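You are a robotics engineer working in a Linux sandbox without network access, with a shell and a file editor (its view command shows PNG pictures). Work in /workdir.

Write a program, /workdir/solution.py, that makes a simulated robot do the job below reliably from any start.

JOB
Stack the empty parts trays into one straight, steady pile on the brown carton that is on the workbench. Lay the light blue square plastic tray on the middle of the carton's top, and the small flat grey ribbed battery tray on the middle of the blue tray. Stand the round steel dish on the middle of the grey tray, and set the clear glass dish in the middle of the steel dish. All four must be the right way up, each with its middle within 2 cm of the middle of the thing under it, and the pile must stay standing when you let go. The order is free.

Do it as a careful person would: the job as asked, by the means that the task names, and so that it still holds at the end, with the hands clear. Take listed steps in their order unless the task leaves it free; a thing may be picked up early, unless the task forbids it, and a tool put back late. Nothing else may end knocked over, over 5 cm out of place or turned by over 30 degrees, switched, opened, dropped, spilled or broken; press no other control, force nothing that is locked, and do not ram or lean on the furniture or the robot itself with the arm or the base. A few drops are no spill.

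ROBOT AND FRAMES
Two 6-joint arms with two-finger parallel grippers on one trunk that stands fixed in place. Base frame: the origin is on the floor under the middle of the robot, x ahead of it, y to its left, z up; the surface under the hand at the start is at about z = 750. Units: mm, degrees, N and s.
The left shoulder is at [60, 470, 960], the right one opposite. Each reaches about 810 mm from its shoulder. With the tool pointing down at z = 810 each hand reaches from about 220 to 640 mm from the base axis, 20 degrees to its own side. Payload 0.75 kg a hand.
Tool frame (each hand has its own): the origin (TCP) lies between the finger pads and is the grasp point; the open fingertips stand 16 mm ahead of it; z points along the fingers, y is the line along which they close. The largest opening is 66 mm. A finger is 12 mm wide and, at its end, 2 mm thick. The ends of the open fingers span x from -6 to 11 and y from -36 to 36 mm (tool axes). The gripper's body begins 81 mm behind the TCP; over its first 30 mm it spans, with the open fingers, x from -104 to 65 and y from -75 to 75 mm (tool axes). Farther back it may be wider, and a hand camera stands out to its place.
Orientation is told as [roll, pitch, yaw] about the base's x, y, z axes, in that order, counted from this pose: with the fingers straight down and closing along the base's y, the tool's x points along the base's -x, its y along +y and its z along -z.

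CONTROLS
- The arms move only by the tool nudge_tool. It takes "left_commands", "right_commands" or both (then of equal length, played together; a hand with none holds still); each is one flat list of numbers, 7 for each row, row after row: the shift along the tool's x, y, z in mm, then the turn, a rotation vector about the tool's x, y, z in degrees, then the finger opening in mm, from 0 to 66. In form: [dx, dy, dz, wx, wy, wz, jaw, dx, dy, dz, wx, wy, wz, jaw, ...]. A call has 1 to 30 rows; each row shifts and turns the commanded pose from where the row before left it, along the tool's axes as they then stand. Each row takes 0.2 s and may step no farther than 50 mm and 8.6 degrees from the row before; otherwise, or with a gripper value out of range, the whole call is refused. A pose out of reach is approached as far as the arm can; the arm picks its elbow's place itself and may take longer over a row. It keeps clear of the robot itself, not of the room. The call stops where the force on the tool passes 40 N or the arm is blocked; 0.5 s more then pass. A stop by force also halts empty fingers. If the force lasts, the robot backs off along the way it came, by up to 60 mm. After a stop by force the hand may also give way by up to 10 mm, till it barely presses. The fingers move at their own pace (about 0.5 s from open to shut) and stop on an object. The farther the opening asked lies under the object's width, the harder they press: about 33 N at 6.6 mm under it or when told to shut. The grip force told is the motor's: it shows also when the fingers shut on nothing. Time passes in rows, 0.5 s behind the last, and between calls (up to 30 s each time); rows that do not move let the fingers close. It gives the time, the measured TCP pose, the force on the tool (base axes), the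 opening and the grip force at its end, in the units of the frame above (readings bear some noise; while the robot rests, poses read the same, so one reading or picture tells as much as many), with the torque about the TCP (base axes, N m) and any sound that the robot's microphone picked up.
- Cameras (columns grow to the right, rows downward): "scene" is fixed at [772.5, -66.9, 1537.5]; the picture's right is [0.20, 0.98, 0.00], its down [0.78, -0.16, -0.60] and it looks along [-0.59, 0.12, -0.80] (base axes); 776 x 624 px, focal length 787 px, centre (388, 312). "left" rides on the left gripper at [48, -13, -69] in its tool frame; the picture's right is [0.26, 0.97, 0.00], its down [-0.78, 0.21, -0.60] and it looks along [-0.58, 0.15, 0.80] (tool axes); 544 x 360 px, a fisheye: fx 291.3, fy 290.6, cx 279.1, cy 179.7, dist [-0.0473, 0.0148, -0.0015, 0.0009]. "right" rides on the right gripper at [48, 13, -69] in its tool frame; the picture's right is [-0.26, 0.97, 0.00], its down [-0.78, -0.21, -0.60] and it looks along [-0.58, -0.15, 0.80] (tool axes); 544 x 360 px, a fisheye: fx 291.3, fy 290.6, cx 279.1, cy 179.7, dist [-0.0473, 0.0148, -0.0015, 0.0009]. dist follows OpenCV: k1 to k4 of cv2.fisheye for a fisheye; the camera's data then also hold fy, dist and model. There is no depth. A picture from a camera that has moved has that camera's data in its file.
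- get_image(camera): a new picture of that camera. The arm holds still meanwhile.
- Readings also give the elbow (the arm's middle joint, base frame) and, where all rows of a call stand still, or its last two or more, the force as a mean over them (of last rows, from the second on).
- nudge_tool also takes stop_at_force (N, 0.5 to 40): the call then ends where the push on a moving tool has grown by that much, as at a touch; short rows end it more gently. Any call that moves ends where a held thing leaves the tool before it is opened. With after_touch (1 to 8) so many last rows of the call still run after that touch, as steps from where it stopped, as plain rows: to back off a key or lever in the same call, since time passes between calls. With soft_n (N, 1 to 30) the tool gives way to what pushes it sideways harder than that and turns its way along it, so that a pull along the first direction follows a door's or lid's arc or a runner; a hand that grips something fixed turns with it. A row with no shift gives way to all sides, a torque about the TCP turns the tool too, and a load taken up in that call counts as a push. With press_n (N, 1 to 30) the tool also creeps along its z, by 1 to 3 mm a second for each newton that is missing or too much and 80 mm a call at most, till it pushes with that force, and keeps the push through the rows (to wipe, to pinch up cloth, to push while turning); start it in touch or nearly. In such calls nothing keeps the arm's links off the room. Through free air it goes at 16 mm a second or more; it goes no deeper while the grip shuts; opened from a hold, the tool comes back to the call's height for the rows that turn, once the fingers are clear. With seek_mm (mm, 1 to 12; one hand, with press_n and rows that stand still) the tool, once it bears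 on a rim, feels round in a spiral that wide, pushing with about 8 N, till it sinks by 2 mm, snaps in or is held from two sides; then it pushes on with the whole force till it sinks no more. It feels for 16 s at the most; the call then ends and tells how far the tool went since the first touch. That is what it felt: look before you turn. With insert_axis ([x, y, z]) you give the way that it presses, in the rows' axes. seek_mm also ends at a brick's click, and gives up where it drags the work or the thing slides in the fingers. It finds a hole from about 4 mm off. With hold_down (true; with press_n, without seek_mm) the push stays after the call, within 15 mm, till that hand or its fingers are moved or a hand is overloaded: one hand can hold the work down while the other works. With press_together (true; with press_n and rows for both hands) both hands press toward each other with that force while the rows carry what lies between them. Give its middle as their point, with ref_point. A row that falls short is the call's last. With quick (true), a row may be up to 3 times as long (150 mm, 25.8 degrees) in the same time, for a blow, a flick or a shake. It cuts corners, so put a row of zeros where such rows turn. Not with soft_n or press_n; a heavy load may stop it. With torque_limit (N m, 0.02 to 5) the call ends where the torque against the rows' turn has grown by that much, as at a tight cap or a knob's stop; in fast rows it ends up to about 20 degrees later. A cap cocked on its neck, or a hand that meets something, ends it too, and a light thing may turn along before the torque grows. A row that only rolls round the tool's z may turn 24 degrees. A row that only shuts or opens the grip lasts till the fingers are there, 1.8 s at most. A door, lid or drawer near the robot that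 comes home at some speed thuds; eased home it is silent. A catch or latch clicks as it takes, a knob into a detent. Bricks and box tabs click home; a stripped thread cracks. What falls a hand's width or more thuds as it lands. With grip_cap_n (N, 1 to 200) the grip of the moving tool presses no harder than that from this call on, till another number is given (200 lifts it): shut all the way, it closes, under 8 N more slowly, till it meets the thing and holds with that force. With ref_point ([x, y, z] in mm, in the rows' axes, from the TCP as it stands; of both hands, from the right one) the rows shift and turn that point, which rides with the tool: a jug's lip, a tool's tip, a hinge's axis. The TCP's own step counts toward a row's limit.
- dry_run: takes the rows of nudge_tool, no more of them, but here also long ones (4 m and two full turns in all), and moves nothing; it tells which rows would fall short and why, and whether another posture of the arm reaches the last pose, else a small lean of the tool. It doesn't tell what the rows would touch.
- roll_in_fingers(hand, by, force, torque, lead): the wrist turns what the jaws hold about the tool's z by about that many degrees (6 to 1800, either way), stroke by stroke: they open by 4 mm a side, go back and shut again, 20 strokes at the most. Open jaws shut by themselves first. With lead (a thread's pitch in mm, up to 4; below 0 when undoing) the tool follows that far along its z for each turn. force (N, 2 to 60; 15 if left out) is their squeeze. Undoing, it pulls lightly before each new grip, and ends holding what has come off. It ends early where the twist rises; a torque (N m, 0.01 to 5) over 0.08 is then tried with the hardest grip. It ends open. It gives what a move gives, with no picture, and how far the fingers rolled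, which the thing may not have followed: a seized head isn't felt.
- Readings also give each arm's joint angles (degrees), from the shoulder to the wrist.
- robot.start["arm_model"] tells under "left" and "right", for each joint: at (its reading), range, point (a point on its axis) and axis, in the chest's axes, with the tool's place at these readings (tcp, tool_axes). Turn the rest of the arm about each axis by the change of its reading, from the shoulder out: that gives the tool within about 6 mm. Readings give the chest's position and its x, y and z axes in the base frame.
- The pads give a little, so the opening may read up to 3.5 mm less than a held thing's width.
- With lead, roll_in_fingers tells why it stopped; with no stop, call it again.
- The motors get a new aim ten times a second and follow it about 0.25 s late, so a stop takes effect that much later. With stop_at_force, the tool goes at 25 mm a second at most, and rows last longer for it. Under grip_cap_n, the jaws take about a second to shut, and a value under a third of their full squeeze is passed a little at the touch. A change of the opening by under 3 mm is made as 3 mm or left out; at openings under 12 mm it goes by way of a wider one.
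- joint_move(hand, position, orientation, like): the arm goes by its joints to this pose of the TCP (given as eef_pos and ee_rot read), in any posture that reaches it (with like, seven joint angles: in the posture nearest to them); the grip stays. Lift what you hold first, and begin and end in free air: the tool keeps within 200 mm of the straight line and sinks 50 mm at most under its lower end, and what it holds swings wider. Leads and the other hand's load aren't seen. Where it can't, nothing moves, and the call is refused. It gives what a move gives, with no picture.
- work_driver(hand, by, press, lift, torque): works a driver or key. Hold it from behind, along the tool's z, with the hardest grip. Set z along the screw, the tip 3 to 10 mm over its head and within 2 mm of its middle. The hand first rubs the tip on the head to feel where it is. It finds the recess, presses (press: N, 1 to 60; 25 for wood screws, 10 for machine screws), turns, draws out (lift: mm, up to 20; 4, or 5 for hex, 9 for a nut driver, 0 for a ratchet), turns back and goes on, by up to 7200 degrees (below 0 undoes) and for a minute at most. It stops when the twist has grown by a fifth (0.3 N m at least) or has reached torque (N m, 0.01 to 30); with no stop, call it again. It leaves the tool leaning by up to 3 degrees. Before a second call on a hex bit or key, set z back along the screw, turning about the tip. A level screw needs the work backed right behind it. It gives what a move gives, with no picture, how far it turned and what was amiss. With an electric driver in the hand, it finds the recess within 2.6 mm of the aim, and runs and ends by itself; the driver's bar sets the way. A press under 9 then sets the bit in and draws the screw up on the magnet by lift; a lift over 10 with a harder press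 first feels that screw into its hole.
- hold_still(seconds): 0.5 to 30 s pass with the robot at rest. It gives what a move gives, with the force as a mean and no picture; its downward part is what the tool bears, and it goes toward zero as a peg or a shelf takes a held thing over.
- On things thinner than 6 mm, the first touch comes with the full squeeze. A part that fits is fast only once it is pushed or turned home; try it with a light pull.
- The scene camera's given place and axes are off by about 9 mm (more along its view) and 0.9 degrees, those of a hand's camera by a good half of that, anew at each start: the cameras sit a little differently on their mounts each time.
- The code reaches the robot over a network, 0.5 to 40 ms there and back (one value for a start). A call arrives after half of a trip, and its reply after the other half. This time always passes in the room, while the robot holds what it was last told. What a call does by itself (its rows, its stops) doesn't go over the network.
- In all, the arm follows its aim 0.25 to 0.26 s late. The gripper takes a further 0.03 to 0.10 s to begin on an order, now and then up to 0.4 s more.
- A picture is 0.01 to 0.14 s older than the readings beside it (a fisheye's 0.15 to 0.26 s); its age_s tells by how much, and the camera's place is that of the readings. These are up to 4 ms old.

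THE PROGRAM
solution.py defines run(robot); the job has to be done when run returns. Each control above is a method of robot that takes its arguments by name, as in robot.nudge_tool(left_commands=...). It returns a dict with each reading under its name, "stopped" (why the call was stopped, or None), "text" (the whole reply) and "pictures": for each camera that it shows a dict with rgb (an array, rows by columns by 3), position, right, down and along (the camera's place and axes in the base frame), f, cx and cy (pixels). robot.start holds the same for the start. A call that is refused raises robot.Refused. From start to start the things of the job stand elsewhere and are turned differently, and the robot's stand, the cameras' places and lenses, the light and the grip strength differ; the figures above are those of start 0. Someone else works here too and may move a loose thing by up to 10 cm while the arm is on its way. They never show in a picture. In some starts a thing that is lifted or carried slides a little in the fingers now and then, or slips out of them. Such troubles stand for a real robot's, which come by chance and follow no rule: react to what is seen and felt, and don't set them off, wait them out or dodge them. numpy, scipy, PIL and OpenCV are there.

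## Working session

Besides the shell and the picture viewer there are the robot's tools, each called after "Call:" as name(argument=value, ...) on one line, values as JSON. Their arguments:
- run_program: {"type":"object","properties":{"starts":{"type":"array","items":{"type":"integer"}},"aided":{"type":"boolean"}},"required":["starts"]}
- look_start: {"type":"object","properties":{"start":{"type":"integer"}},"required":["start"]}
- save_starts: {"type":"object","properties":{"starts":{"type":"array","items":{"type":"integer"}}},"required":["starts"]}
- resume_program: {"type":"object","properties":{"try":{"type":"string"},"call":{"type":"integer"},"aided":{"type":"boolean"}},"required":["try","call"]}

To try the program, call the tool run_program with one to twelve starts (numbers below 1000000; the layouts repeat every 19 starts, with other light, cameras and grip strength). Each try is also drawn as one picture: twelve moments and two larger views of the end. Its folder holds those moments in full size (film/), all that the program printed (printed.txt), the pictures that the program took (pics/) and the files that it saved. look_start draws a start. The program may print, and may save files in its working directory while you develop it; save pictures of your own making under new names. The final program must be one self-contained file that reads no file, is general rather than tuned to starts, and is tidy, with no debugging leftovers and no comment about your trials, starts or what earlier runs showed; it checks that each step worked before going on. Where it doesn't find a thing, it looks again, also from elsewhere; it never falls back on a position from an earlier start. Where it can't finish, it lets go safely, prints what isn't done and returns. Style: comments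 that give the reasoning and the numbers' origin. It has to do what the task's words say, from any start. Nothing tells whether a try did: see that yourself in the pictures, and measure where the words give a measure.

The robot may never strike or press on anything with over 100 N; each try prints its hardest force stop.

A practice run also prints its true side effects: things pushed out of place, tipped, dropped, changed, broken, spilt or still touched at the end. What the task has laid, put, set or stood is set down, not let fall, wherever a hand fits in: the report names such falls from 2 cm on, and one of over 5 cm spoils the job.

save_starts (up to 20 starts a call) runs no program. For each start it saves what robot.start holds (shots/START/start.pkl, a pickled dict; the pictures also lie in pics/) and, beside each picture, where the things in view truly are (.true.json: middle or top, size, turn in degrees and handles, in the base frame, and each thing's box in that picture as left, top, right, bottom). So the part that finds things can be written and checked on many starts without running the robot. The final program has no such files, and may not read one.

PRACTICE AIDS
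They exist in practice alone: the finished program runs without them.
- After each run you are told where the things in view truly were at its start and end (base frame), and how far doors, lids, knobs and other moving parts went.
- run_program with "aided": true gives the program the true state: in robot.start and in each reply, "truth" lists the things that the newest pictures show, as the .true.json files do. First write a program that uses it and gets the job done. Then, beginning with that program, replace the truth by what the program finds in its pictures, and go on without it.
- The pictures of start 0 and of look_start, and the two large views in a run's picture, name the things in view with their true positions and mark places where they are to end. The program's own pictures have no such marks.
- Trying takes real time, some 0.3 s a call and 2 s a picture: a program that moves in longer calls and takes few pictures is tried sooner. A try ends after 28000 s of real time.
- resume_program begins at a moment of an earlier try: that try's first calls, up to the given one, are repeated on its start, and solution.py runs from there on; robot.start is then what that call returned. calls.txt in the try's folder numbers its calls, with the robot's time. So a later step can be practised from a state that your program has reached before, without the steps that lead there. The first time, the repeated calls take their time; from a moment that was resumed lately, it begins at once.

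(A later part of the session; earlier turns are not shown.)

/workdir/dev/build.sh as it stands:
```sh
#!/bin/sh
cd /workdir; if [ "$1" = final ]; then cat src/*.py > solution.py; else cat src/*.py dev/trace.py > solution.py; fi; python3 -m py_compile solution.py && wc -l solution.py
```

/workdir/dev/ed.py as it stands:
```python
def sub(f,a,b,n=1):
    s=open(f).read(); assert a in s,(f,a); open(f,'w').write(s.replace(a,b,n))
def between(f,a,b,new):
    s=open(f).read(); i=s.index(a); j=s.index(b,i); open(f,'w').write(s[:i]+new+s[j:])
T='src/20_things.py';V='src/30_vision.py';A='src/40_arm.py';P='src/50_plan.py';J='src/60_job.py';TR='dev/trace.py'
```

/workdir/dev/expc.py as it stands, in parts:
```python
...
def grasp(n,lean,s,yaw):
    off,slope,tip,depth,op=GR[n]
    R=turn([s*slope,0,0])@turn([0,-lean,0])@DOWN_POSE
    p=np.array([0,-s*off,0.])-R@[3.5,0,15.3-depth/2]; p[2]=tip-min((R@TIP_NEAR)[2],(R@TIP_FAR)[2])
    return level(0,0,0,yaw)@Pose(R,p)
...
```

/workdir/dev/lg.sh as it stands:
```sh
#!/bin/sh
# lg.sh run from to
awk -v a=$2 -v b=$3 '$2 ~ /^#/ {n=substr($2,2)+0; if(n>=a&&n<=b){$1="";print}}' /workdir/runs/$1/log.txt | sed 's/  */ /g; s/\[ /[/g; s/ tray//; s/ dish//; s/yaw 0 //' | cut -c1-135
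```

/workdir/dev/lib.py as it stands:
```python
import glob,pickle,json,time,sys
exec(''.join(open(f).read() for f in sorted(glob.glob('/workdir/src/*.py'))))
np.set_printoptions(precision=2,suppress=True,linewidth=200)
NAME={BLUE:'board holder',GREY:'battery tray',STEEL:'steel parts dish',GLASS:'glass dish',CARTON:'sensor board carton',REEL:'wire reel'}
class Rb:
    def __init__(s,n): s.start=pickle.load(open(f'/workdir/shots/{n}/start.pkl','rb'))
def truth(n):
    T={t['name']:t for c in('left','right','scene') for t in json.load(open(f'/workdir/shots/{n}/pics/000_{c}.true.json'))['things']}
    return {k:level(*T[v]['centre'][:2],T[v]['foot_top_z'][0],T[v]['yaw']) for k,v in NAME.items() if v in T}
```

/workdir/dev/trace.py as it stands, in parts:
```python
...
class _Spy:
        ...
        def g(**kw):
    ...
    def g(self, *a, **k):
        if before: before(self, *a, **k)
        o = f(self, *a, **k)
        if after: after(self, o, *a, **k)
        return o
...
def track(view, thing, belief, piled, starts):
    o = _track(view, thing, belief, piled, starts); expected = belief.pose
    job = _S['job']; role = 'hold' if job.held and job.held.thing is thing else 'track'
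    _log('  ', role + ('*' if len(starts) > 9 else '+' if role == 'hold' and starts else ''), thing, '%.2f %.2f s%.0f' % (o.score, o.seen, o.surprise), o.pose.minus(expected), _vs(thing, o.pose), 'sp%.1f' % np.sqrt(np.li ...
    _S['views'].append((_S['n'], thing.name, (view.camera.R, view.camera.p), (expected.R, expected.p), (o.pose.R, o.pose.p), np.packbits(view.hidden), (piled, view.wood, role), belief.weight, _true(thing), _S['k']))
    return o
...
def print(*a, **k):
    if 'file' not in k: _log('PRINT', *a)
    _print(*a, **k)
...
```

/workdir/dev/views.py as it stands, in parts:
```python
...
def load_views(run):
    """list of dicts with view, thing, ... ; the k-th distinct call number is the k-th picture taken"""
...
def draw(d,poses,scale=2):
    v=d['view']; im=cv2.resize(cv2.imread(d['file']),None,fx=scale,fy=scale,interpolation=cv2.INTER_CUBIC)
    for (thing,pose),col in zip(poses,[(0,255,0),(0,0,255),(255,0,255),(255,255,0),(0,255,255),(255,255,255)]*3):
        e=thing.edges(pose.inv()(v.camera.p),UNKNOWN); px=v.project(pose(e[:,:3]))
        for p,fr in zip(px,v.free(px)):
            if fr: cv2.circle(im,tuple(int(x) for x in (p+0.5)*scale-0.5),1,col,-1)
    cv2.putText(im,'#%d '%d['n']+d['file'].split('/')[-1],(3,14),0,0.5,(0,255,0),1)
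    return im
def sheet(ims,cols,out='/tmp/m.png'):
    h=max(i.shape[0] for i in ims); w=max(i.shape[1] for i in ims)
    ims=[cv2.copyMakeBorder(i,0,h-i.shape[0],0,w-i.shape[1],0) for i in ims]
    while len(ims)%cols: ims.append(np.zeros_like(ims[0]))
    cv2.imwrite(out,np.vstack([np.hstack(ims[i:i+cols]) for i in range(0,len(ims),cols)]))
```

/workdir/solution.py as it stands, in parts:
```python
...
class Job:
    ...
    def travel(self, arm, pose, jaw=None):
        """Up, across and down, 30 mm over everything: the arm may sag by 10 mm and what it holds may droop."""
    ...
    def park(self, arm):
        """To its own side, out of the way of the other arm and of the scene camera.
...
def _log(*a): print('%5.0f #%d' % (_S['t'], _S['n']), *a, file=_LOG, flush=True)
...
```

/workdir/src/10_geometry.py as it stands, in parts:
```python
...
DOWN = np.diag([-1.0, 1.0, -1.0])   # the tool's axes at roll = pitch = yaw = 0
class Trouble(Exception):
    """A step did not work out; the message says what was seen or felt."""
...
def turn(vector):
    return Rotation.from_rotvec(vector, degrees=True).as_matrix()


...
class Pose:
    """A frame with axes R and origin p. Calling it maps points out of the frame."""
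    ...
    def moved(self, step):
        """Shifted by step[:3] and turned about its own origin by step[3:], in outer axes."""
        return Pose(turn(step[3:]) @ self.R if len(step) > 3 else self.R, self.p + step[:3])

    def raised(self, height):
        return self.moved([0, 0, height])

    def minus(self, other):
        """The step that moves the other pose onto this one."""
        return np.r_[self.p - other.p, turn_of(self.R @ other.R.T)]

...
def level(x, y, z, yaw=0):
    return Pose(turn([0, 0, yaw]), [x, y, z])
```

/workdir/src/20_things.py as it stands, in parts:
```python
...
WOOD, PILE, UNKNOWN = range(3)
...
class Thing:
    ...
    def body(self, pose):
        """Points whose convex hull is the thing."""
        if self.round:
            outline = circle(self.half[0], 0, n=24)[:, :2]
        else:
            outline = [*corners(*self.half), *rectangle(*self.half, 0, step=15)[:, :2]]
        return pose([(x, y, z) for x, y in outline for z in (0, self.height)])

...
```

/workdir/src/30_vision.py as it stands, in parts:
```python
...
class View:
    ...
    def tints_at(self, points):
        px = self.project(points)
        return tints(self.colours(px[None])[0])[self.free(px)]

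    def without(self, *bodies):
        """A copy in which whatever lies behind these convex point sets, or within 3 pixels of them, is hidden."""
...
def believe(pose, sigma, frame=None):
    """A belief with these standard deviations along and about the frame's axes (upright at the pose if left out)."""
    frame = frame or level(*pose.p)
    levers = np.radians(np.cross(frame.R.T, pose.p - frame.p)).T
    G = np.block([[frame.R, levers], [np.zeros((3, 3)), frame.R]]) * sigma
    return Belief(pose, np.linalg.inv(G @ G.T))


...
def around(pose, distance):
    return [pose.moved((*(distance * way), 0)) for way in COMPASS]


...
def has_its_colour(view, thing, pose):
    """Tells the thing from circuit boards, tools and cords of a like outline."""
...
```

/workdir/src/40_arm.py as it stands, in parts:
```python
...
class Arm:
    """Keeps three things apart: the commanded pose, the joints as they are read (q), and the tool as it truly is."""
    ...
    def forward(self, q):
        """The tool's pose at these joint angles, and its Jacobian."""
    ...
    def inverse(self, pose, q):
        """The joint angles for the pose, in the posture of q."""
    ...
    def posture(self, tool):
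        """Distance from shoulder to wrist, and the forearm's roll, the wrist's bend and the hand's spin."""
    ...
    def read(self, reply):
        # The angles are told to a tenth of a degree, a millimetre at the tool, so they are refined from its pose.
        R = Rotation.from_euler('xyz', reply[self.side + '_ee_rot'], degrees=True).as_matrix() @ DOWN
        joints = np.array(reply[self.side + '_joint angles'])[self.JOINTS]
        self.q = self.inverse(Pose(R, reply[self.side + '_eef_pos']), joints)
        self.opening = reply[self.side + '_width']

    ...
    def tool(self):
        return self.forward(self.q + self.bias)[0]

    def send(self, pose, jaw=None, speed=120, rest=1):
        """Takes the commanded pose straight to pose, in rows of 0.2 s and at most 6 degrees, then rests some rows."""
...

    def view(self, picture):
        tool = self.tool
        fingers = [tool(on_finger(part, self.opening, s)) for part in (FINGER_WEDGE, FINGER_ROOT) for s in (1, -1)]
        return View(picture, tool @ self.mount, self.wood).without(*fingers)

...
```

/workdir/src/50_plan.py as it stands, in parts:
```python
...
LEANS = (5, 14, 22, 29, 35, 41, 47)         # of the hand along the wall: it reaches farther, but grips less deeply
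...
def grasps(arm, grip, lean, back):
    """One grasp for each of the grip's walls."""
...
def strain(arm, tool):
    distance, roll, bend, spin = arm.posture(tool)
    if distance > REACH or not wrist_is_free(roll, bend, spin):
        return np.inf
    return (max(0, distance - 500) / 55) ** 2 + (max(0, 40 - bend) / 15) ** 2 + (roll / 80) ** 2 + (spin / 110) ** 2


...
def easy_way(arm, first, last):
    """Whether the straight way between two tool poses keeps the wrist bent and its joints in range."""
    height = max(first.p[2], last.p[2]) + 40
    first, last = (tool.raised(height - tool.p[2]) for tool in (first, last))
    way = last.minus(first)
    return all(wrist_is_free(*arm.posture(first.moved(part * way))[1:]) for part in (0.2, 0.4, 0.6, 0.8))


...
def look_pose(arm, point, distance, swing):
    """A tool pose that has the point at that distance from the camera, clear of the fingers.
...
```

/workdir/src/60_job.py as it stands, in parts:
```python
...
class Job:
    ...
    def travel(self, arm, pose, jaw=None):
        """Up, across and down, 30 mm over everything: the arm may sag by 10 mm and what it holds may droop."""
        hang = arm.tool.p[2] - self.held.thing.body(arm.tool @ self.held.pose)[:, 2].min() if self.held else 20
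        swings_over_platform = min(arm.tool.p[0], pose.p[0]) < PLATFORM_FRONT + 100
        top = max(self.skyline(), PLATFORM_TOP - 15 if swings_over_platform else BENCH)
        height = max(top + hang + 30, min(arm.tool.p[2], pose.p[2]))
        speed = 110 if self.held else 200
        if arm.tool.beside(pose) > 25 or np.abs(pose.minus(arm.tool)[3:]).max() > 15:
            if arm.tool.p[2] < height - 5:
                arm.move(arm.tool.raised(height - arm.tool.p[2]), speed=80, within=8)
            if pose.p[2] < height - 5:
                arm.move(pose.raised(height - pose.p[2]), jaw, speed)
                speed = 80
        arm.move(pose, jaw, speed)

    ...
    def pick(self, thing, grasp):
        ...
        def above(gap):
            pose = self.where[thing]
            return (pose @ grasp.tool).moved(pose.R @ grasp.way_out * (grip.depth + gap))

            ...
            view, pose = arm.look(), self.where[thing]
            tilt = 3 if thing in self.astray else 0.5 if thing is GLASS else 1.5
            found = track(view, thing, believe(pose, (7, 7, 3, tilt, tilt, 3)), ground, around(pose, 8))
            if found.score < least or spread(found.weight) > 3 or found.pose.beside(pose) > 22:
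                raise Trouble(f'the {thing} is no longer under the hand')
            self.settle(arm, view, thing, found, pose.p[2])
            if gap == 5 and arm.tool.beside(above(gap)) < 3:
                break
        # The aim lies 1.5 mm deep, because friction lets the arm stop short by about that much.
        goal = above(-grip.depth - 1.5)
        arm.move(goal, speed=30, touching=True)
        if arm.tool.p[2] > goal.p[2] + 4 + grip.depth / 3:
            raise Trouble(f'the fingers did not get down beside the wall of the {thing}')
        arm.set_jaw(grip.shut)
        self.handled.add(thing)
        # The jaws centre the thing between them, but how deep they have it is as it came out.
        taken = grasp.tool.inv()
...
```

```bash
cd /workdir && sh dev/lg.sh 043_start228 56 165 | grep -v "hold\|PILE\|move" | cut -c1-125 | awk '!(/sight carton $/)' | head -70; echo; sh dev/lg.sh 043_start213 62 107 | grep -v "hold+"| cut -c1-125
```

```text
 #56 jaw 48.0 48.1 0.0 bias [0.5 0.3 -0.8 -1.5 0.9 -1.3]
 #57 INJECTED
 #57 PLAN grey left 3.2 g0 lean 14 [568. 14. 66. -76.] [512. -12. 55. 53.] goal [420. 50.4 808.5] -91
 #57 inspect_pile
 #61 sight carton 0.72 0.72 z750 err [-4.5 -3.1 0.6] yaw -1 tilt 0.2/0 | 0.57 0.76 z750 err [-8.9 25.7 3.8] yaw -1 tilt 11.8/
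 #61 track blue 0.75 1.00 s0 [0.2 -1.8 -0.9 -0.1 0.1 -0.1] err [-4. -4.3 -0.9] yaw -1 tilt 0.1/0 sp0.7
 #65 sight grey 0.82 0.70 z750 err [-5.5 0. -0.1] yaw -1 tilt 0.5/0 | 0.57 0.82 z750 err [-7.3 -19.6 0.7] yaw -1 tilt 1.2/0
 #69 sight grey 0.80 1.00 z750 err [-6.3 -0.6 0.6] yaw -1 tilt 0.7/0 | 0.47 1.00 z750 err [-8.1 -20.8 0.4] yaw -1 tilt 0.5/0
 #69 PLAN grey left 3.2 g0 lean 14 [562. -13. 76. 123.] [512. -12. 55. 52.] goal [417. 46.7 808.5] 89
 #69 pick
 #72 track grey 0.23 0.89 s6 [15.9 5.3 0.3 -0. -0.6 0.8] err [-50.5 -0.7 0.3] yaw -0 tilt 0.6/0 sp1.5
 #72 PRINT Trouble: the grey is no longer under the hand.
 #72 PLAN grey right 3.4 g0 lean 22 [494. 22. 66. -127.] [557. 16. 56. -46.] goal [417. 46.7 808.5] -91
 #72 inspect_pile
 #77 sight carton 0.62 0.75 z750 err [1.9 -2.3 1.2] yaw -1 tilt 0.3/0 | 0.61 0.76 z750 err [20. 0.5 -26.4] yaw -1 tilt 1.6/0
 #77 track blue 0.69 1.00 s1 [-0.5 2.3 -1. -0.1 0.5 0.4] err [1.2 -1.3 -1. ] yaw -1 tilt 0.5/0 sp0.7
 #80 sight grey
 #83 sight grey
 #83 PRINT Trouble: the grey is not where it was last seen.
 #83 find
 #86 sight grey 0.81 1.00 z750 err [-5.5 3.6 -7. ] yaw -1 tilt 0.3/0 | 0.54 1.00 z750 err [-3.7 24.2 -6.9] yaw -1 tilt 2.4/0
 #90 sight grey 0.79 1.00 z750 err [1.7 1.1 -2.9] yaw -1 tilt 0.8/0 | 0.49 1.00 z750 err [3.9 21.9 -3.4] yaw -1 tilt 0.9/0
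 #90 PLAN grey left 1.4 g0 lean 14 [532. 15. 56. -71.] [514. -12. 56. 53.] goal [422.2 49.7 808.5] -91
 #90 inspect_pile
 #95 sight carton
 #97 sight carton
 #97 find
 #99 sight carton 0.82 0.75 z750 err [-4.3 -3.5 -0.3] yaw -1 tilt 1.1/0 | 0.52 0.77 z750 err [-19.7 -11.1 -11.9] yaw 89 tilt 
 #101 sight carton
 #103 sight carton
 #106 sight carton 0.71 0.60 z750 err [-1.9 -6.5 -3.5] yaw -2 tilt 1.5/0 | 0.45 0.63 z750 err [-14.7 -5.6 -3.2] yaw -3 tilt 3
 #108 sight carton 0.80 0.73 z750 err [-5. -4.4 -1.2] yaw -1 tilt 0.5/0 | 0.48 0.74 z750 err [-14.9 10.4 0.8] yaw -90 tilt 4.
 #110 sight carton
 #112 sight carton 0.62 0.78 z750 err [-8.2 -34.2 7.6] yaw -1 tilt 7.7/0 | 0.59 0.69 z750 err [-4.5 -2.9 0.4] yaw -1 tilt 0.1
 #114 sight carton 0.86 0.58 z750 err [-6.1 -1.5 0.1] yaw -1 tilt 0.5/0 | 0.55 0.75 z750 err [11.7 12.7 -3.9] yaw 89 tilt 8.6
 #116 sight carton 0.88 0.42 z750 err [-6.2 -5.7 -2. ] yaw -1 tilt 0.5/0 | 0.66 0.43 z750 err [-6.9 5.8 0.5] yaw -1 tilt 1.7/
 #118 sight carton 0.43 0.52 z750 err [-152.5 45.6 0.3] yaw 89 tilt 4.1/0
 #120 sight carton 0.76 0.47 z750 err [-5.7 -2.9 -1.3] yaw -1 tilt 0.3/0 | 0.56 0.53 z750 err [12.9 -23.4 0.8] yaw 87 tilt 4.
 #122 sight carton 0.84 0.69 z750 err [-5.6 -5.1 -1.8] yaw -1 tilt 0.7/0 | 0.52 0.70 z750 err [-1.9 2. -8.2] yaw 1 tilt 2.4/0
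 #125 sight carton 0.85 0.61 z750 err [6.8 0.7 1.2] yaw -1 tilt 0.4/0 | 0.59 0.64 z750 err [27. -14.7 -2.7] yaw -88 tilt 5.3/
 #127 sight carton 0.36 0.70 z750 err [231.1 -231. -1.3] yaw 19 tilt 1.7/0 | 0.42 0.48 z750 err [209.7 -330.8 -3.5] yaw -79 t
 #129 sight carton 0.36 0.53 z750 err [21. -54. -0.2] yaw 87 tilt 6.5/0 | 0.36 0.50 z750 err [252.7 -201. 2. ] yaw -86 tilt 4
 #131 sight carton 0.46 0.52 z750 err [254.9 -183. 0.1] yaw -4 tilt 4.5/0 | 0.42 0.58 z750 err [242.8 -208.3 -3.2] yaw -0 til
 #133 sight carton 0.85 0.65 z750 err [4.3 -2.8 1.8] yaw -1 tilt 0.9/0 | 0.53 0.71 z750 err [-3.8 -19.7 -4.6] yaw -89 tilt 3.
 #135 sight carton 0.89 0.41 z750 err [7.7 -3.3 -0.1] yaw -1 tilt 0.2/0 | 0.38 0.46 z750 err [-33.4 -47.4 -0.5] yaw -1 tilt 1
 #138 sight carton 0.48 0.68 z750 err [-158. 489.3 -4.2] yaw 89 tilt 9.4/0
 #140 sight carton
 #142 sight carton 0.36 0.76 z750 err [59.7 462.7 -8.5] yaw -1 tilt 1.2/0
 #145 sight carton 0.44 0.67 z750 err [-153.5 -597.7 -4.3] yaw 89 tilt 11.4/0
 #147 sight carton 0.44 0.60 z750 err [260.9 -433.1 2.6] yaw -5 tilt 2.1/0 | 0.37 0.62 z750 err [270.2 -432.5 -0.9] yaw -6 ti
 #149 sight carton
 #149 PRINT Trouble: the pile cannot be checked, as the carton is not seen.
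 #149 find
 #151 sight carton 0.86 0.74 z750 err [-4.3 -3.5 -0.2] yaw -1 tilt 1.0/0 | 0.48 0.73 z750 err [-17.9 -1.3 -1.8] yaw 2 tilt 2.
 #153 sight carton 0.68 0.72 z750 err [-4.1 -3.3 -0.2] yaw -1 tilt 1.0/0 | 0.52 0.74 z750 err [16.8 -4.9 -3.3] yaw -1 tilt 3.
 #153 PLAN grey left 1.4 g0 lean 14 [532. 15. 56. -71.] [510. -12. 55. 53.] goal [417.1 50. 808.5] -91
 #153 inspect_pile
 #155 sight carton 0.67 0.72 z750 err [-4.3 -2. -1.3] yaw -1 tilt 0.6/0 | 0.54 0.74 z750 err [16.2 -3.2 -3.3] yaw -1 tilt 1.5
 #155 track blue 0.71 1.00 s0 [0.1 -1.5 -0.8 0.1 0.2 -0.3] err [-3.9 -2.4 -0.8] yaw -1 tilt 0.2/0 sp0.7
 #158 sight grey 0.80 1.00 z750 err [-3.9 -3.7 -3.9] yaw -1 tilt 0.7/0 | 0.51 1.00 z750 err [-6. -23.1 -2.7] yaw -1 tilt 0.7/
 #158 PLAN grey left 1.5 g0 lean 14 [535. 15. 57. -71.] [511. -12. 55. 53.] goal [417.1 48.6 808.5] -91
 #158 pick
 #163 track grey 0.67 0.81 s1 [0.9 2.5 1.6 0.5 0.6 0.8] err [-2.4 -1.4 1.6] yaw -0 tilt 0.8/0 sp0.6

 #65 sight carton 0.79 0.73 z750 err [15.1 -1.5 -1.2] tilt 0.5/0 | 0.55 0.67 z750 err [3. 1.7 -1.1] yaw 0 tilt 1.6/0
 #65 track blue 0.85 1.00 s0 [-0.9 -0.5 -0.4 -0. 0. 0. ] err [15.4 -2.9 -0.4] tilt 0.0/0 sp0.8
 #65 PILE carto [370. 130. 750.] t0 blue [372. 129. 800.] t0
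 #67 sight grey 0.83 0.99 z750 err [16.9 -2.9 -3.6] yaw -0 tilt 0.4/0 | 0.53 0.92 z750 err [14.5 -22.2 -2.2] yaw -1 tilt 0.5/
 #68 PLAN grey left 7.8 g0 lean 5 [562. 5. 67. -65.] [480. 3. 56. -36.] goal [387.4 126.1 808.5] -12
 #68 pick
 #71 track grey 0.75 0.79 s0 [0.7 2.1 1. 0.3 -0.3 0.2] err [21.6 0.7 1. ] yaw 1 tilt 0.4/0 sp0.4
 #76 move [0.5 -1.2 -1.7 -0.1 -0.2 -0.4]
 #77 track grey 0.63 0.73 s0 [-0.1 -0.2 0.4 0.3 -0.1 -0. ] err [21.5 0.4 0.4] yaw 1 tilt 0.3/0 sp0.4
 #78 move touch [0.3 0.2 1.1 -0.1 -0.2 -0.2]
 #79 jaw 30 41.8 33.2 bias [-2. -0.5 -0.1 4.1 -2.8 0.8]
 #81 move [1.5 -1. 1.2 -0.2 -0.1 0.3]
 #82 hold grey 0.69 0.65 s1 [-1. -0.2 0.6 0.3 -0.1 0.9] err [21.3 -0.4 -0.1] yaw 1 tilt 0.5/1 sp0.4
 #82 vantage [-37.5 65. 50. ]
 #86 hold grey 0.65 0.65 s1 [-1. -0.1 0.5 0.5 -0.2 0.8] err [15.3 0.7 1.1] yaw 1 tilt 1.4/1 sp0.4
 #86 track blue 0.86 0.33 s1 [2.9 3.8 0. 0.1 -0.1 0.8] err [18.3 0.9 0. ] yaw 1 tilt 0.1/0 sp1.7
 #86 line_up
 #87 move [-1.4 0.6 1.4 -0. -0.3 -0.3]
 #88 hold grey 0.62 0.64 s1 [-0.7 -0.2 0.5 0.6 -0.1 0.8] err [17.2 1.5 1.3] yaw 1 tilt 0.3/0 sp0.4
 #88 track blue 0.00 0.00 s0 [0. 0. 0. 0. 0. 0.] err [18.3 0.9 0. ] yaw 1 tilt 0.0/0 sp2.1
 #88 track carton 0.00 0.00 s0 [0. 0. 0. 0. 0. 0.] err [17.7 1.3 0. ] yaw 1 tilt 0.0/0 sp2.1
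 #94 hold grey 0.62 0.63 s1 [-0.7 -0.2 0.5 0.5 -0.1 0.7] err [17.3 1.4 0.8] yaw 1 tilt 0.2/0 sp0.4
 #94 hold* grey 0.67 0.65 s1 [-0.5 -0.5 -0.6 -3.3 -1.3 0.5] err [17.4 1.4 -0.3] tilt 3.9/0 sp0.5
 #94 track blue 0.93 0.15 s1 [-0.8 0.7 1.3 -0. 0.1 0.3] err [17.5 1.6 1.3] yaw 1 tilt 0.1/0 sp0.7
 #94 lower
 #95 move touch [0.9 0. 5.8 -0.1 -0.5 -0.2]
 #96 hold grey 0.67 0.65 s1 [-0.6 -0. 0.5 0.9 0.3 0.7] err [17.8 1.8 2.2] yaw 1 tilt 0.3/0 sp0.4
 #96 let_go
 #98 jaw 47.8 47.9 0.1 bias [-2. -0.5 -0.1 4.1 -2.8 0.8]
 #99 inspect_pile
 #102 sight carton 0.83 0.87 z750 err [14.2 1.4 0.3] yaw 1 tilt 1.5/0 | 0.65 0.81 z750 err [1.7 4. -0.4] yaw 1 tilt 2.8/0
 #102 track blue 0.88 0.94 s0 [0.7 -0.3 -0.8 -0.1 -0. 0.3] err [15.6 3. -0.8] yaw 1 tilt 0.1/0 sp0.7
 #102 track grey 0.73 1.00 s1 [0.9 2.4 -0.8 0.3 0.7 -0.3] err [16.9 2.6 -1.3] tilt 0.7/0 sp0.8
 #102 PILE carto [370. 130. 750.] t0 blue [373. 129. 800.] t0 grey [374. 132. 809.] t0
 #102 inspect_pile
 #105 sight carton 0.82 0.64 z750 err [-3.2 -2.7 0.6] tilt 0.4/0 | 0.51 0.59 z750 err [-27.2 1.6 2.5] yaw -0 tilt 2.1/0
 #105 track blue 0.87 0.78 s0 [-0.2 0.9 0.1 -0.1 0. -0.3] err [-3.4 -2.6 0.1] tilt 0.1/0 sp0.8
 #105 track grey 0.54 1.00 s2 [-0.9 -5.1 -1.4 -0. 0.2 -0.3] err [-3.1 -8.1 -1.9] yaw -1 tilt 0.2/0 sp1.3
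 #105 PILE carto [370. 130. 750.] t0 blue [373. 129. 800.] t0 grey [374. 132. 809.] t0
 #107 sight steel 0.91 1.00 z750 err [-2.7 -3.9 -0.2] tilt 1.1/0
 #107 INJECT steel [248.2 -195. 750. ] [250.8 -246.1 750. ]
 #107 pick
```

```bash
cd /workdir && cat > /tmp/l.py <<'E'
exec(open('/workdir/dev/views.py').read())
V=load_views('043_start228'); ims=[]
for d in V:
    if d['kind']=='sight' and d['thing'] is CARTON and d['n'] in (61,77,95,97,101,103,110,153):
        v=d['view']; t=d['truth']; pose=level(*t['centre'][:2],750,t['yaw'])
        blue=level(421,51,800,180); rest=v.without(BLUE.body(blue))
        f=track(rest,CARTON,believe(pose,(8,8,4,2,2,3)),WOOD,around(pose,8)); pose=f.pose
        rest=v.without(BLUE.body(pose@level(0,0,50)))
        grid = np.mgrid[-1:1:19j, -1:1:19j].reshape(2, -1).T * CARTON.half * 0.9
        inside = rest.tints_at(pose(np.c_[grid, np.full(len(grid), 50)])); inside = inside[np.argsort(inside[:, 1])[:len(inside) // 3]]
        print(d['n'],d['side'],'%.2f %.2f'%(f.score,f.seen),len(inside),np.median(inside,axis=0)-v.wood,v.wood,has_its_colour(rest,CARTON,pose))
        ims.append(draw(d,[(CARTON,pose)],1))
sheet(ims[:6],3)
E
python3 /tmp/l.py
```

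```text
61 left 0.63 0.81 27 [-0.16 -0.2   0.01] [ 5.44 -0.23  0.02] True
77 right 0.62 0.76 29 [-0.25 -0.3  -0.  ] [ 5.55 -0.1   0.03] True
95 left 0.00 0.00 0 [nan nan nan] [ 5.44 -0.23  0.02] False
97 left 0.00 0.00 0 [nan nan nan] [ 5.44 -0.23  0.02] False
101 left 0.00 0.00 0 [nan nan nan] [ 5.44 -0.23  0.02] False
103 left 0.00 0.00 0 [nan nan nan] [ 5.44 -0.23  0.02] False
110 left 0.88 0.30 10 [-0.08 -0.21  0.01] [ 5.44 -0.23  0.02] True
153 left 0.58 0.81 29 [-0.23 -0.2   0.01] [ 5.44 -0.23  0.02] True
numpy/_core/fromnumeric.py:3860: RuntimeWarning: Mean of empty slice.
  return _methods._mean(a, axis=axis, dtype=dtype,
numpy/_core/_methods.py:136: RuntimeWarning: invalid value encountered in divide
  ret = um.true_divide(
```

View /tmp/m.png

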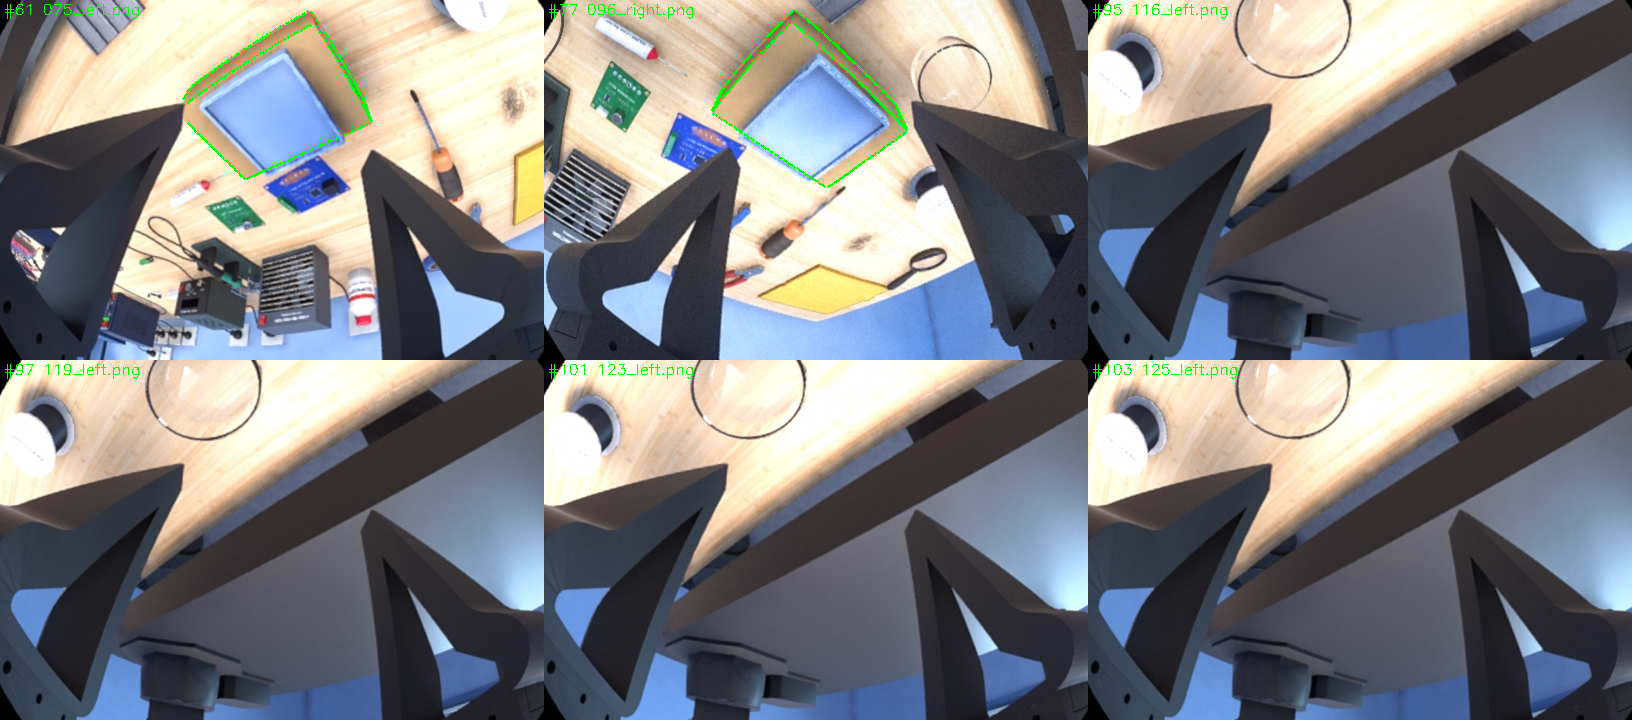

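```bash
cd /workdir && awk '$2=="left" && $1>=69 && $1<=108 {print $1,"aim",$16,$17,$18,$19,$20,$21,"| got",$22,$23,$24,$25,$26,$27}' runs/043_start228/joints.txt
```

```text
70 aim 66.14 48.8 48.36 12.55 88.77 -118.52 | got 66.39 48.32 48.71 11.6 88.58 -118.04
71 aim 65.95 54.6 55.24 13.32 76.93 -121.23 | got 66.22 53.85 54.97 12.32 77.14 -120.91
73 aim 65.95 47.06 48.27 12.29 88.89 -117.99 | got 66.08 48.98 48.59 11.54 88.82 -118.16
75 aim 15.37 -17.07 126.49 0.6 68.18 -343.44 | got 59.88 26.6 82.43 6.06 81.2 -175.05
78 aim 14.85 -17.64 127.08 0.07 67.6 -343.87 | got 59.56 26.27 82.77 5.62 81.05 -175.11
81 aim 14.85 -17.64 127.08 0.07 67.6 -343.87 | got 59.52 26.22 82.87 5.62 81.1 -175.14
84 aim 14.85 -17.64 127.08 0.07 67.6 -343.87 | got 59.61 26.1 82.98 5.21 81.05 -175.1
87 aim 14.85 -17.64 127.08 0.07 67.6 -343.87 | got 60.18 25.89 83.12 5.19 81.02 -175.13
94 aim 50.66 14.45 88.74 -0.32 63.86 -357.44 | got 60.31 25.6 83.18 4.98 81.37 -175.14
96 aim 61.66 10.64 80.35 -6.08 76.98 -321.44 | got 60.62 25.55 83.06 4.63 81.17 -175.18
98 aim 14.85 -17.64 127.08 0.07 67.6 -343.87 | got 60.75 25.43 83.21 4.54 81.15 -175.14
100 aim 51.12 13.92 89.52 -0.32 63.6 -357.43 | got 60.89 25.35 83.17 4.32 81.29 -175.16
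102 aim 62.18 10.09 81.13 -6.1 76.76 -321.33 | got 61.39 25.3 83.06 3.69 81.41 -175.16
105 aim 63.92 6.09 101.81 -0.54 59.15 4.82 | got 63.37 9.75 101.85 0.54 62.05 6.26
107 aim 54.6 -16.67 127.47 -1.14 55.28 4.84 | got 55.38 -14.97 127.36 -0.77 58.16 7.86
```

```bash
cd /workdir && cat > /tmp/e.py <<'E'
exec(open('dev/ed.py').read())
sub(A,'''    def view(self, picture):''','''    def unwind(self):
        """Turns the last joint to the middle of its range of 175 degrees either way."""
        self.send(self.forward(self.inverse(self.command, self.q) * [1, 1, 1, 1, 1, 0])[0])

    def view(self, picture):''')
sub(J,'''            if pose.p[2] < height - 5:
''','''            if not self.held and abs(arm.q[5]) > 30 and not easy_way(arm, arm.tool, pose):
                arm.unwind()        # or the shortest turn may run into that joint's stop
            if pose.p[2] < height - 5:
''')
sub(J,'''        # The aim lies 1.5 mm deep''','''        if np.abs(arm.tool.minus(above(5))).max() > 9:      # mm or degrees; the open fingers have about that much room
            raise Trouble(f'the hand does not get over the {thing}')
        # The aim lies 1.5 mm deep''')
E
python3 /tmp/e.py; sh dev/build.sh; cat > /tmp/l.py <<'E'
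exec(open('/workdir/dev/lib.py').read())
# kinematic check: follow the straight way as the robot would, and see whether the last joint stays in range
rng=np.random.default_rng(0); rb=Rb(209); arms=[Arm(rb,s) for s in ('left','right')]; bad=n=unw=0
def follow(a,q,p0,p1):
    w=p1.minus(p0); m=0
    for t in np.linspace(0,1,25):
        q=a.inverse(p0.moved(t*w),q); m=max(m,abs(q[5]),abs(q[3]))
    return q,m
while n<400:
    a=arms[rng.integers(2)]; th=[GREY,STEEL,GLASS][rng.integers(3)]
    pose=level(rng.uniform(220,520),rng.uniform(-100,350)*a.sign,750,rng.uniform(0,360))
    G=list(grasps(a,th.grips[0],rng.choice(LEANS),0)); g=G[rng.integers(len(G))]; tool=pose@g.tool
    if strain(a,tool)>5: continue
    n+=1
    look=look_pose(a,pose.p+[0,0,10],215,rng.choice([0,25])); q=a.inverse(look,a.home*[1,1,1,0,1,0]); cur=look
    nxt=[Pose(DOWN,[310,400*a.sign,960]),Pose(turn([0,0,50*a.sign])@DOWN,[190,640*a.sign,980]),look_pose(a,np.array([rng.uniform(300,520),rng.uniform(0,150),800]),266,rng.choice([0,25,-25]))][rng.integers(3)]
    for goal in (tool.raised(100),nxt):
        if abs(q[5])>30 and not easy_way(a,cur,goal):
            q=q*[1,1,1,1,1,0]; cur=a.forward(q)[0]; unw+=1
        q0=q; q,m=follow(a,q,cur,goal); cur=goal
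        if m>170: bad+=1; print(a.side,th,pose.p,np.round(q0),np.round(q),np.round(a.posture(goal)),round(m)); break
print(n,'bad',bad,'unwound',unw)
E
python3 /tmp/l.py | tail -20
```

```text
1560 solution.py
right steel dish [ 265.79 -311.34  750.  ] [ 39.  -4. 131.   0.  63.   1.] [  15.    0.  131.   18.   61. -209.] [306.  18.  61. 151.] 209
400 bad 1 unwound 23
```

```bash
cd /workdir && cat > dev/inject_h.py <<'E'


# ---- development: two-rib grips only; the first reach for the grey tray is a reversed one that fails ----
_pick = Job.pick; _first = [True]; _grips = GREY.grips
def _pick2(self, thing, grasp):
    if thing is GREY and _first[0]:
        _first[0] = False
        k = 1 + int(abs(self.robot.start['pictures']['scene']['position'][0])) % 2
        GREY.grips = [_grips[k]]; _log('INJECT grip', k)
        arm = grasp.arm; G = [g for lean in (5, 14) for g in grasps(arm, _grips[0], lean, 15) if strain(arm, (self.where[thing] @ g.tool).raised(40)) < np.inf]
        if G:
            g = max(G, key=lambda g: abs(arm.posture(self.where[thing] @ g.tool)[3]))
            self.travel(arm, (self.where[thing] @ g.tool).raised(40)); a = arm.q[5]
            self.park(arm); _log('INJECT spin', round(a), '->', arm.q.round(), arm.tool.p)
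        raise Trouble('injected')
    _pick(self, thing, grasp)
Job.pick = _pick2
E
sh dev/build.sh && cat dev/inject_h.py >> solution.py; python3 - <<'E'
import pickle
for n in (209,210,213,221,229,232,204,205,214,215,218,223):
    s=pickle.load(open(f'/workdir/shots/{n}/start.pkl','rb')); print(n,n%19,1+int(abs(s['pictures']['scene']['position'][0]))%2,end=' | ')
E
```

```text
1560 solution.py
209 0 1 | 210 1 2 | 213 4 1 | 221 12 2 | 229 1 1 | 232 4 1 | 204 14 1 | 205 15 1 | 214 5 2 | 215 6 2 | 218 9 1 | 223 14 2 | 
```

Call:
run_program(starts=[210,213,204,214,215,218], aided=true)

```text
start 210: the program ran to its end; ended at 245 s after 153 calls; force stops 0; side effects: none; picture: runs/044_start210/film.png
truly, at the start (base frame, mm): board holder middle [400.0, 320.0, 797.0], turned 180.0 degrees; sensor board carton middle [435.0, 67.0, 775.0], turned 92.0 degrees; battery tray middle [287.0, -80.0, 754.0], turned 180.0 degrees; steel parts dish middle [431.0, -207.0, 763.0], turned 91.0 degrees; glass dish middle [260.0, 85.0, 766.0], turned 139.0 degrees; solder wire dispenser middle [486.0, -78.0, 758.0], turned 2.0 degrees; wire reel middle [400.0, 320.0, 770.0], turned 180.0 degrees; sensor board middle [570.0, -80.0, 756.0], turned -96.0 degrees; controller board middle [570.0, 50.0, 758.0], turned -83.0 degrees; fume extractor switch middle [703.0, -113.0, 883.0], turned to -12.0 degrees (shut -12.0, open 12.0); soldering iron cord middle [571.0, -288.0, 757.0]; soldering iron middle [677.0, -190.0, 794.0], turned -90.0 degrees; cross screwdriver middle [590.0, 235.0, 765.0], turned -175.0 degrees; extractor rotor middle [728.0, -70.0, 815.0], turned to 0.0 degrees (shut 0.0, open 360.0); fume extractor middle [735.0, -70.0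, 824.0], turned -90.0 degrees; antistatic brush middle [672.0, 160.0, 756.0], turned -172.0 degrees
truly, at the end (base frame, mm): board holder middle [436.0, 66.0, 807.0], turned -178.0 degrees; sensor board carton middle [435.0, 67.0, 775.0], turned 92.0 degrees; battery tray middle [437.0, 64.0, 813.0], turned 92.0 degrees; steel parts dish middle [436.0, 65.0, 830.0], turned 168.0 degrees; glass dish middle [436.0, 65.0, 848.0], turned -110.0 degrees; wire reel middle [400.0, 320.0, 770.0], turned -180.0 degrees; cartridge fuse middle [495.0, -450.0, 753.0], turned -11.0 degrees; cartridge fuse middle [495.0, -500.0, 753.0], turned -11.0 degrees; usb stick middle [539.0, -541.0, 754.0], turned -110.0 degrees; soldering iron cord middle [571.0, -288.0, 757.0]; rechargeable battery middle [600.0, -390.0, 757.0], turned 180.0 degrees; leather desk pad middle [374.0, -688.0, 751.0], turned -179.0 degrees; rechargeable battery middle [580.0, -580.0, 757.0], turned 180.0 degrees; cross screwdriver middle [590.0, 235.0, 765.0], turned -175.0 degrees; rechargeable battery middle [600.0, -550.0, 757.0], turned 180.0 degrees; solder wire dispenser middle [486.0, -78.0, 758.0], turned 2.0 degrees
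truly, parts that move: fume extractor switch turns from -12 (shut) to 12 (open) degrees: -12 at the start, -12 to -12 on the way, -12 at the end; extractor rotor turns from 0 (shut) to 360 (open) degrees: 0 at the start, 0 to 0 on the way, 0 at the end
Trouble: injected.
Trouble: the glass dish is no longer under the hand.

start 213: the program ran to its end; ended at 225 s after 139 calls; force stops 0; side effects: none; picture: runs/044_start213/film.png
truly, at the start (base frame, mm): board holder middle [400.0, 370.0, 797.0], turned 180.0 degrees; sensor board carton middle [370.0, 130.0, 775.0], turned -102.0 degrees; battery tray middle [269.0, -7.0, 754.0], turned 180.0 degrees; steel parts dish middle [251.0, -191.0, 763.0], turned -163.0 degrees; glass dish middle [306.0, 264.0, 766.0], turned -14.0 degrees; wire reel middle [400.0, 370.0, 770.0], turned 180.0 degrees; solder wire dispenser middle [486.0, -28.0, 758.0], turned 2.0 degrees; sensor board middle [570.0, -30.0, 756.0], turned -96.0 degrees; controller board middle [570.0, 100.0, 758.0], turned -83.0 degrees; fume extractor switch middle [703.0, -63.0, 883.0], turned to -12.0 degrees (shut -12.0, open 12.0); soldering iron middle [677.0, -140.0, 794.0], turned -90.0 degrees; soldering iron cord middle [571.0, -238.0, 757.0]; cross screwdriver middle [590.0, 285.0, 765.0], turned -175.0 degrees; extractor rotor middle [728.0, -20.0, 815.0], turned to 0.0 degrees (shut 0.0, open 360.0); fume extractor middle [735.0, -20.0, 824.0], turned -90.0 degrees; magnifying glass middle [570.0, 600.0, 759.0], turned -160.0 degrees
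truly, at the end (base frame, mm): board holder middle [371.0, 129.0, 807.0], turned 78.0 degrees; sensor board carton middle [370.0, 130.0, 775.0], turned -102.0 degrees; battery tray middle [371.0, 132.0, 813.0], turned 168.0 degrees; steel parts dish middle [370.0, 136.0, 830.0], turned 5.0 degrees; glass dish middle [370.0, 136.0, 848.0], turned -28.0 degrees; cartridge fuse middle [495.0, -400.0, 753.0], turned -11.0 degrees; cartridge fuse middle [495.0, -450.0, 753.0], turned -11.0 degrees; usb stick middle [539.0, -491.0, 754.0], turned -110.0 degrees; leather desk pad middle [374.0, -638.0, 751.0], turned -179.0 degrees; rechargeable battery middle [600.0, -340.0, 757.0], turned 180.0 degrees; rechargeable battery middle [580.0, -530.0, 757.0], turned 180.0 degrees; soldering iron cord middle [571.0, -238.0, 757.0]; rechargeable battery middle [600.0, -500.0, 757.0], turned 180.0 degrees; debug adapter middle [416.0, -713.0, 766.0], turned -180.0 degrees; wire reel middle [400.0, 370.0, 770.0], turned 180.0 degrees; ribbon cable middle [414.0, -737.0, 766.0], turned to -0.0 degrees (shut 0.0, open 80.0)
truly, parts that move: fume extractor switch turns from -12 (shut) to 12 (open) degrees: -12 at the start, -12 to -12 on the way, -12 at the end; extractor rotor turns from 0 (shut) to 360 (open) degrees: 0 at the start, 0 to 0 on the way, 0 at the end; ribbon cable turns from 0 (shut) to 80 (open) degrees: -0 at the start, -0 to -0 on the way, -0 at the end
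Trouble: injected.

start 204: the program ran to its end; ended at 228 s after 147 calls; force stops 0; side effects: none; picture: runs/044_start204/film.png
truly, at the start (base frame, mm): board holder middle [450.0, 270.0, 797.0], turned 180.0 degrees; sensor board carton middle [436.0, 83.0, 775.0], turned 176.0 degrees; battery tray middle [361.0, -81.0, 754.0], turned 180.0 degrees; steel parts dish middle [459.0, -323.0, 763.0], turned 33.0 degrees; glass dish middle [301.0, 45.0, 766.0], turned 87.0 degrees; wire reel middle [450.0, 270.0, 770.0], turned 180.0 degrees; solder wire dispenser middle [536.0, -128.0, 758.0], turned 2.0 degrees; cross screwdriver middle [640.0, 185.0, 765.0], turned -175.0 degrees; controller board middle [620.0, 0.0, 758.0], turned -83.0 degrees; sensor board middle [620.0, -130.0, 756.0], turned -96.0 degrees; antistatic brush middle [722.0, 110.0, 756.0], turned -172.0 degrees; soldering iron cord middle [621.0, -338.0, 757.0]; fume extractor switch middle [753.0, -163.0, 883.0], turned to -12.0 degrees (shut -12.0, open 12.0); soldering iron middle [727.0, -240.0, 794.0], turned -90.0 degrees
truly, at the end (base frame, mm): board holder middle [438.0, 83.0, 807.0], turned 176.0 degrees; sensor board carton middle [436.0, 83.0, 775.0], turned 176.0 degrees; battery tray middle [439.0, 86.0, 813.0], turned 86.0 degrees; steel parts dish middle [438.0, 90.0, 830.0], turned 128.0 degrees; glass dish middle [438.0, 90.0, 848.0], turned 24.0 degrees; wire reel middle [450.0, 270.0, 770.0], turned 180.0 degrees; cartridge fuse middle [545.0, -500.0, 753.0], turned -11.0 degrees; cartridge fuse middle [545.0, -550.0, 753.0], turned -11.0 degrees; magnifying glass middle [620.0, 500.0, 759.0], turned -160.0 degrees; soldering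 iron cord middle [621.0, -338.0, 757.0]; usb stick middle [588.0, -591.0, 754.0], turned -110.0 degrees; solder wire dispenser middle [536.0, -128.0, 758.0], turned 2.0 degrees; rechargeable battery middle [650.0, -440.0, 757.0], turned 180.0 degrees; leather desk pad middle [424.0, -738.0, 751.0], turned -179.0 degrees; rechargeable battery middle [630.0, -630.0, 757.0], turned 180.0 degrees; rechargeable battery middle [650.0, -600.0, 757.0], turned 180.0 degrees
truly, parts that move: fume extractor switch turns from -12 (shut) to 12 (open) degrees: -12 at the start, -12 to -12 on the way, -12 at the end; extractor rotor turns from 0 (shut) to 360 (open) degrees: 0 at the start, 0 to 0 on the way, 0 at the end; temperature knob turns from 0 (shut) to 240 (open) degrees: 0 at the start, 0 to 0 on the way, 0 at the end
Trouble: injected.

start 214: the program ran to its end; ended at 215 s after 147 calls; force stops 0; side effects: none; picture: runs/044_start214/film.png
truly, at the start (base frame, mm): board holder middle [500.0, 220.0, 797.0], turned 180.0 degrees; sensor board carton middle [510.0, 65.0, 775.0], turned 5.0 degrees; battery tray middle [526.0, -162.0, 754.0], turned 180.0 degrees; steel parts dish middle [439.0, -372.0, 763.0], turned -169.0 degrees; glass dish middle [330.0, 103.0, 766.0], turned -79.0 degrees; wire reel middle [500.0, 220.0, 770.0], turned 180.0 degrees; solder wire dispenser middle [586.0, -178.0, 758.0], turned 2.0 degrees; cross screwdriver middle [690.0, 135.0, 765.0], turned -175.0 degrees; controller board middle [670.0, -50.0, 758.0], turned -83.0 degrees
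truly, at the end (base frame, mm): board holder middle [510.0, 65.0, 807.0], turned 140.0 degrees; sensor board carton middle [510.0, 65.0, 775.0], turned 5.0 degrees; battery tray middle [512.0, 65.0, 813.0], turned -130.0 degrees; steel parts dish middle [515.0, 68.0, 830.0], turned -29.0 degrees; glass dish middle [514.0, 68.0, 848.0], turned -134.0 degrees; wire reel middle [500.0, 220.0, 770.0], turned -180.0 degrees; cartridge fuse middle [595.0, -550.0, 753.0], turned -11.0 degrees; magnifying glass middle [670.0, 450.0, 759.0], turned -160.0 degrees; solder wire dispenser middle [586.0, -178.0, 758.0], turned 2.0 degrees; cartridge fuse middle [595.0, -600.0, 753.0], turned -11.0 degrees; soldering iron cord middle [671.0, -388.0, 757.0]
truly, parts that move: extractor rotor turns from 0 (shut) to 360 (open) degrees: 0 at the start, 0 to 0 on the way, 0 at the end; fume extractor switch turns from -12 (shut) to 12 (open) degrees: -12 at the start, -12 to -12 on the way, -12 at the end; temperature knob turns from 0 (shut) to 240 (open) degrees: 0 at the start, 0 to 0 on the way, 0 at the end
Trouble: injected.

start 215: the program ran to its end; ended at 256 s after 172 calls; force stops 0; side effects: none; picture: runs/044_start215/film.png
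truly, at the start (base frame, mm): board holder middle [500.0, 320.0, 797.0], turned 180.0 degrees; sensor board carton middle [416.0, 77.0, 775.0], turned -131.0 degrees; battery tray middle [514.0, -69.0, 754.0], turned 180.0 degrees; steel parts dish middle [424.0, -283.0, 763.0], turned -79.0 degrees; glass dish middle [378.0, 317.0, 766.0], turned -110.0 degrees; solder wire dispenser middle [586.0, -78.0, 758.0], turned 2.0 degrees; wire reel middle [500.0, 320.0, 770.0], turned 180.0 degrees; sensor board middle [670.0, -80.0, 756.0], turned -96.0 degrees; controller board middle [670.0, 50.0, 758.0], turned -83.0 degrees
truly, at the end (base frame, mm): board holder middle [418.0, 74.0, 807.0], turned 139.0 degrees; sensor board carton middle [416.0, 77.0, 775.0], turned -131.0 degrees; battery tray middle [420.0, 72.0, 813.0], turned -131.0 degrees; steel parts dish middle [422.0, 72.0, 830.0], turned 15.0 degrees; glass dish middle [422.0, 72.0, 848.0], turned -136.0 degrees; wire reel middle [500.0, 320.0, 770.0], turned 180.0 degrees; cartridge fuse middle [595.0, -450.0, 753.0], turned -11.0 degrees; cartridge fuse middle [595.0, -500.0, 753.0], turned -11.0 degrees; leather desk pad middle [474.0, -688.0, 751.0], turned -179.0 degrees; usb stick middle [639.0, -541.0, 754.0], turned -110.0 degrees; magnifying glass middle [670.0, 550.0, 759.0], turned -160.0 degrees; soldering iron cord middle [671.0, -288.0, 757.0]; rechargeable battery middle [700.0, -390.0, 757.0], turned 180.0 degrees
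truly, parts that move: fume extractor switch turns from -12 (shut) to 12 (open) degrees: -12 at the start, -12 to -12 on the way, -12 at the end; extractor rotor turns from 0 (shut) to 360 (open) degrees: 0 at the start, 0 to 0 on the way, 0 at the end
Trouble: injected.
Trouble: the glass dish is no longer under the hand.

start 218: the program ran to its end; ended at 218 s after 145 calls; force stops 0; side effects: none; picture: runs/044_start218/film.png
truly, at the start (base frame, mm): board holder middle [500.0, 320.0, 797.0], turned 180.0 degrees; sensor board carton middle [420.0, 152.0, 775.0], turned 95.0 degrees; battery tray middle [366.0, -44.0, 754.0], turned 180.0 degrees; steel parts dish middle [454.0, -284.0, 763.0], turned 76.0 degrees; glass dish middle [371.0, 310.0, 766.0], turned 154.0 degrees; wire reel middle [500.0, 320.0, 770.0], turned 180.0 degrees; solder wire dispenser middle [586.0, -78.0, 758.0], turned 2.0 degrees; cross screwdriver middle [690.0, 235.0, 765.0], turned -175.0 degrees; controller board middle [670.0, 50.0, 758.0], turned -83.0 degrees; sensor board middle [670.0, -80.0, 756.0], turned -96.0 degrees; antistatic brush middle [772.0, 160.0, 756.0], turned -172.0 degrees
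truly, at the end (base frame, mm): board holder middle [421.0, 151.0, 807.0], turned 95.0 degrees; sensor board carton middle [420.0, 152.0, 775.0], turned 95.0 degrees; battery tray middle [421.0, 149.0, 813.0], turned -175.0 degrees; steel parts dish middle [420.0, 149.0, 830.0], turned -142.0 degrees; glass dish middle [420.0, 149.0, 848.0], turned 130.0 degrees; wire reel middle [500.0, 320.0, 770.0], turned 180.0 degrees; red test probe middle [381.0, -830.0, 756.0], turned -87.0 degrees; black test probe middle [410.0, -817.0, 756.0], turned -85.0 degrees; leather desk pad middle [474.0, -688.0, 751.0], turned -179.0 degrees; blue hook-up wire middle [463.0, -834.0, 777.0]; red hook-up wire middle [467.0, -837.0, 780.0]; black hook-up wire middle [469.0, -837.0, 777.0]; orange hook-up wire middle [475.0, -839.0, 774.0]; teal hook-up wire middle [478.0, -840.0, 771.0]; magnifying glass middle [670.0, 550.0, 759.0], turned -160.0 degrees; circuit board middle [435.0, -917.0, 777.0], turned 177.0 degrees
truly, parts that move: temperature knob turns from 0 (shut) to 240 (open) degrees: 0 at the start, 0 to 0 on the way, 0 at the end; fume extractor switch turns from -12 (shut) to 12 (open) degrees: -12 at the start, -12 to -12 on the way, -12 at the end; extractor rotor turns from 0 (shut) to 360 (open) degrees: 0 at the start, 0 to 0 on the way, 0 at the end
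Trouble: injected.
```

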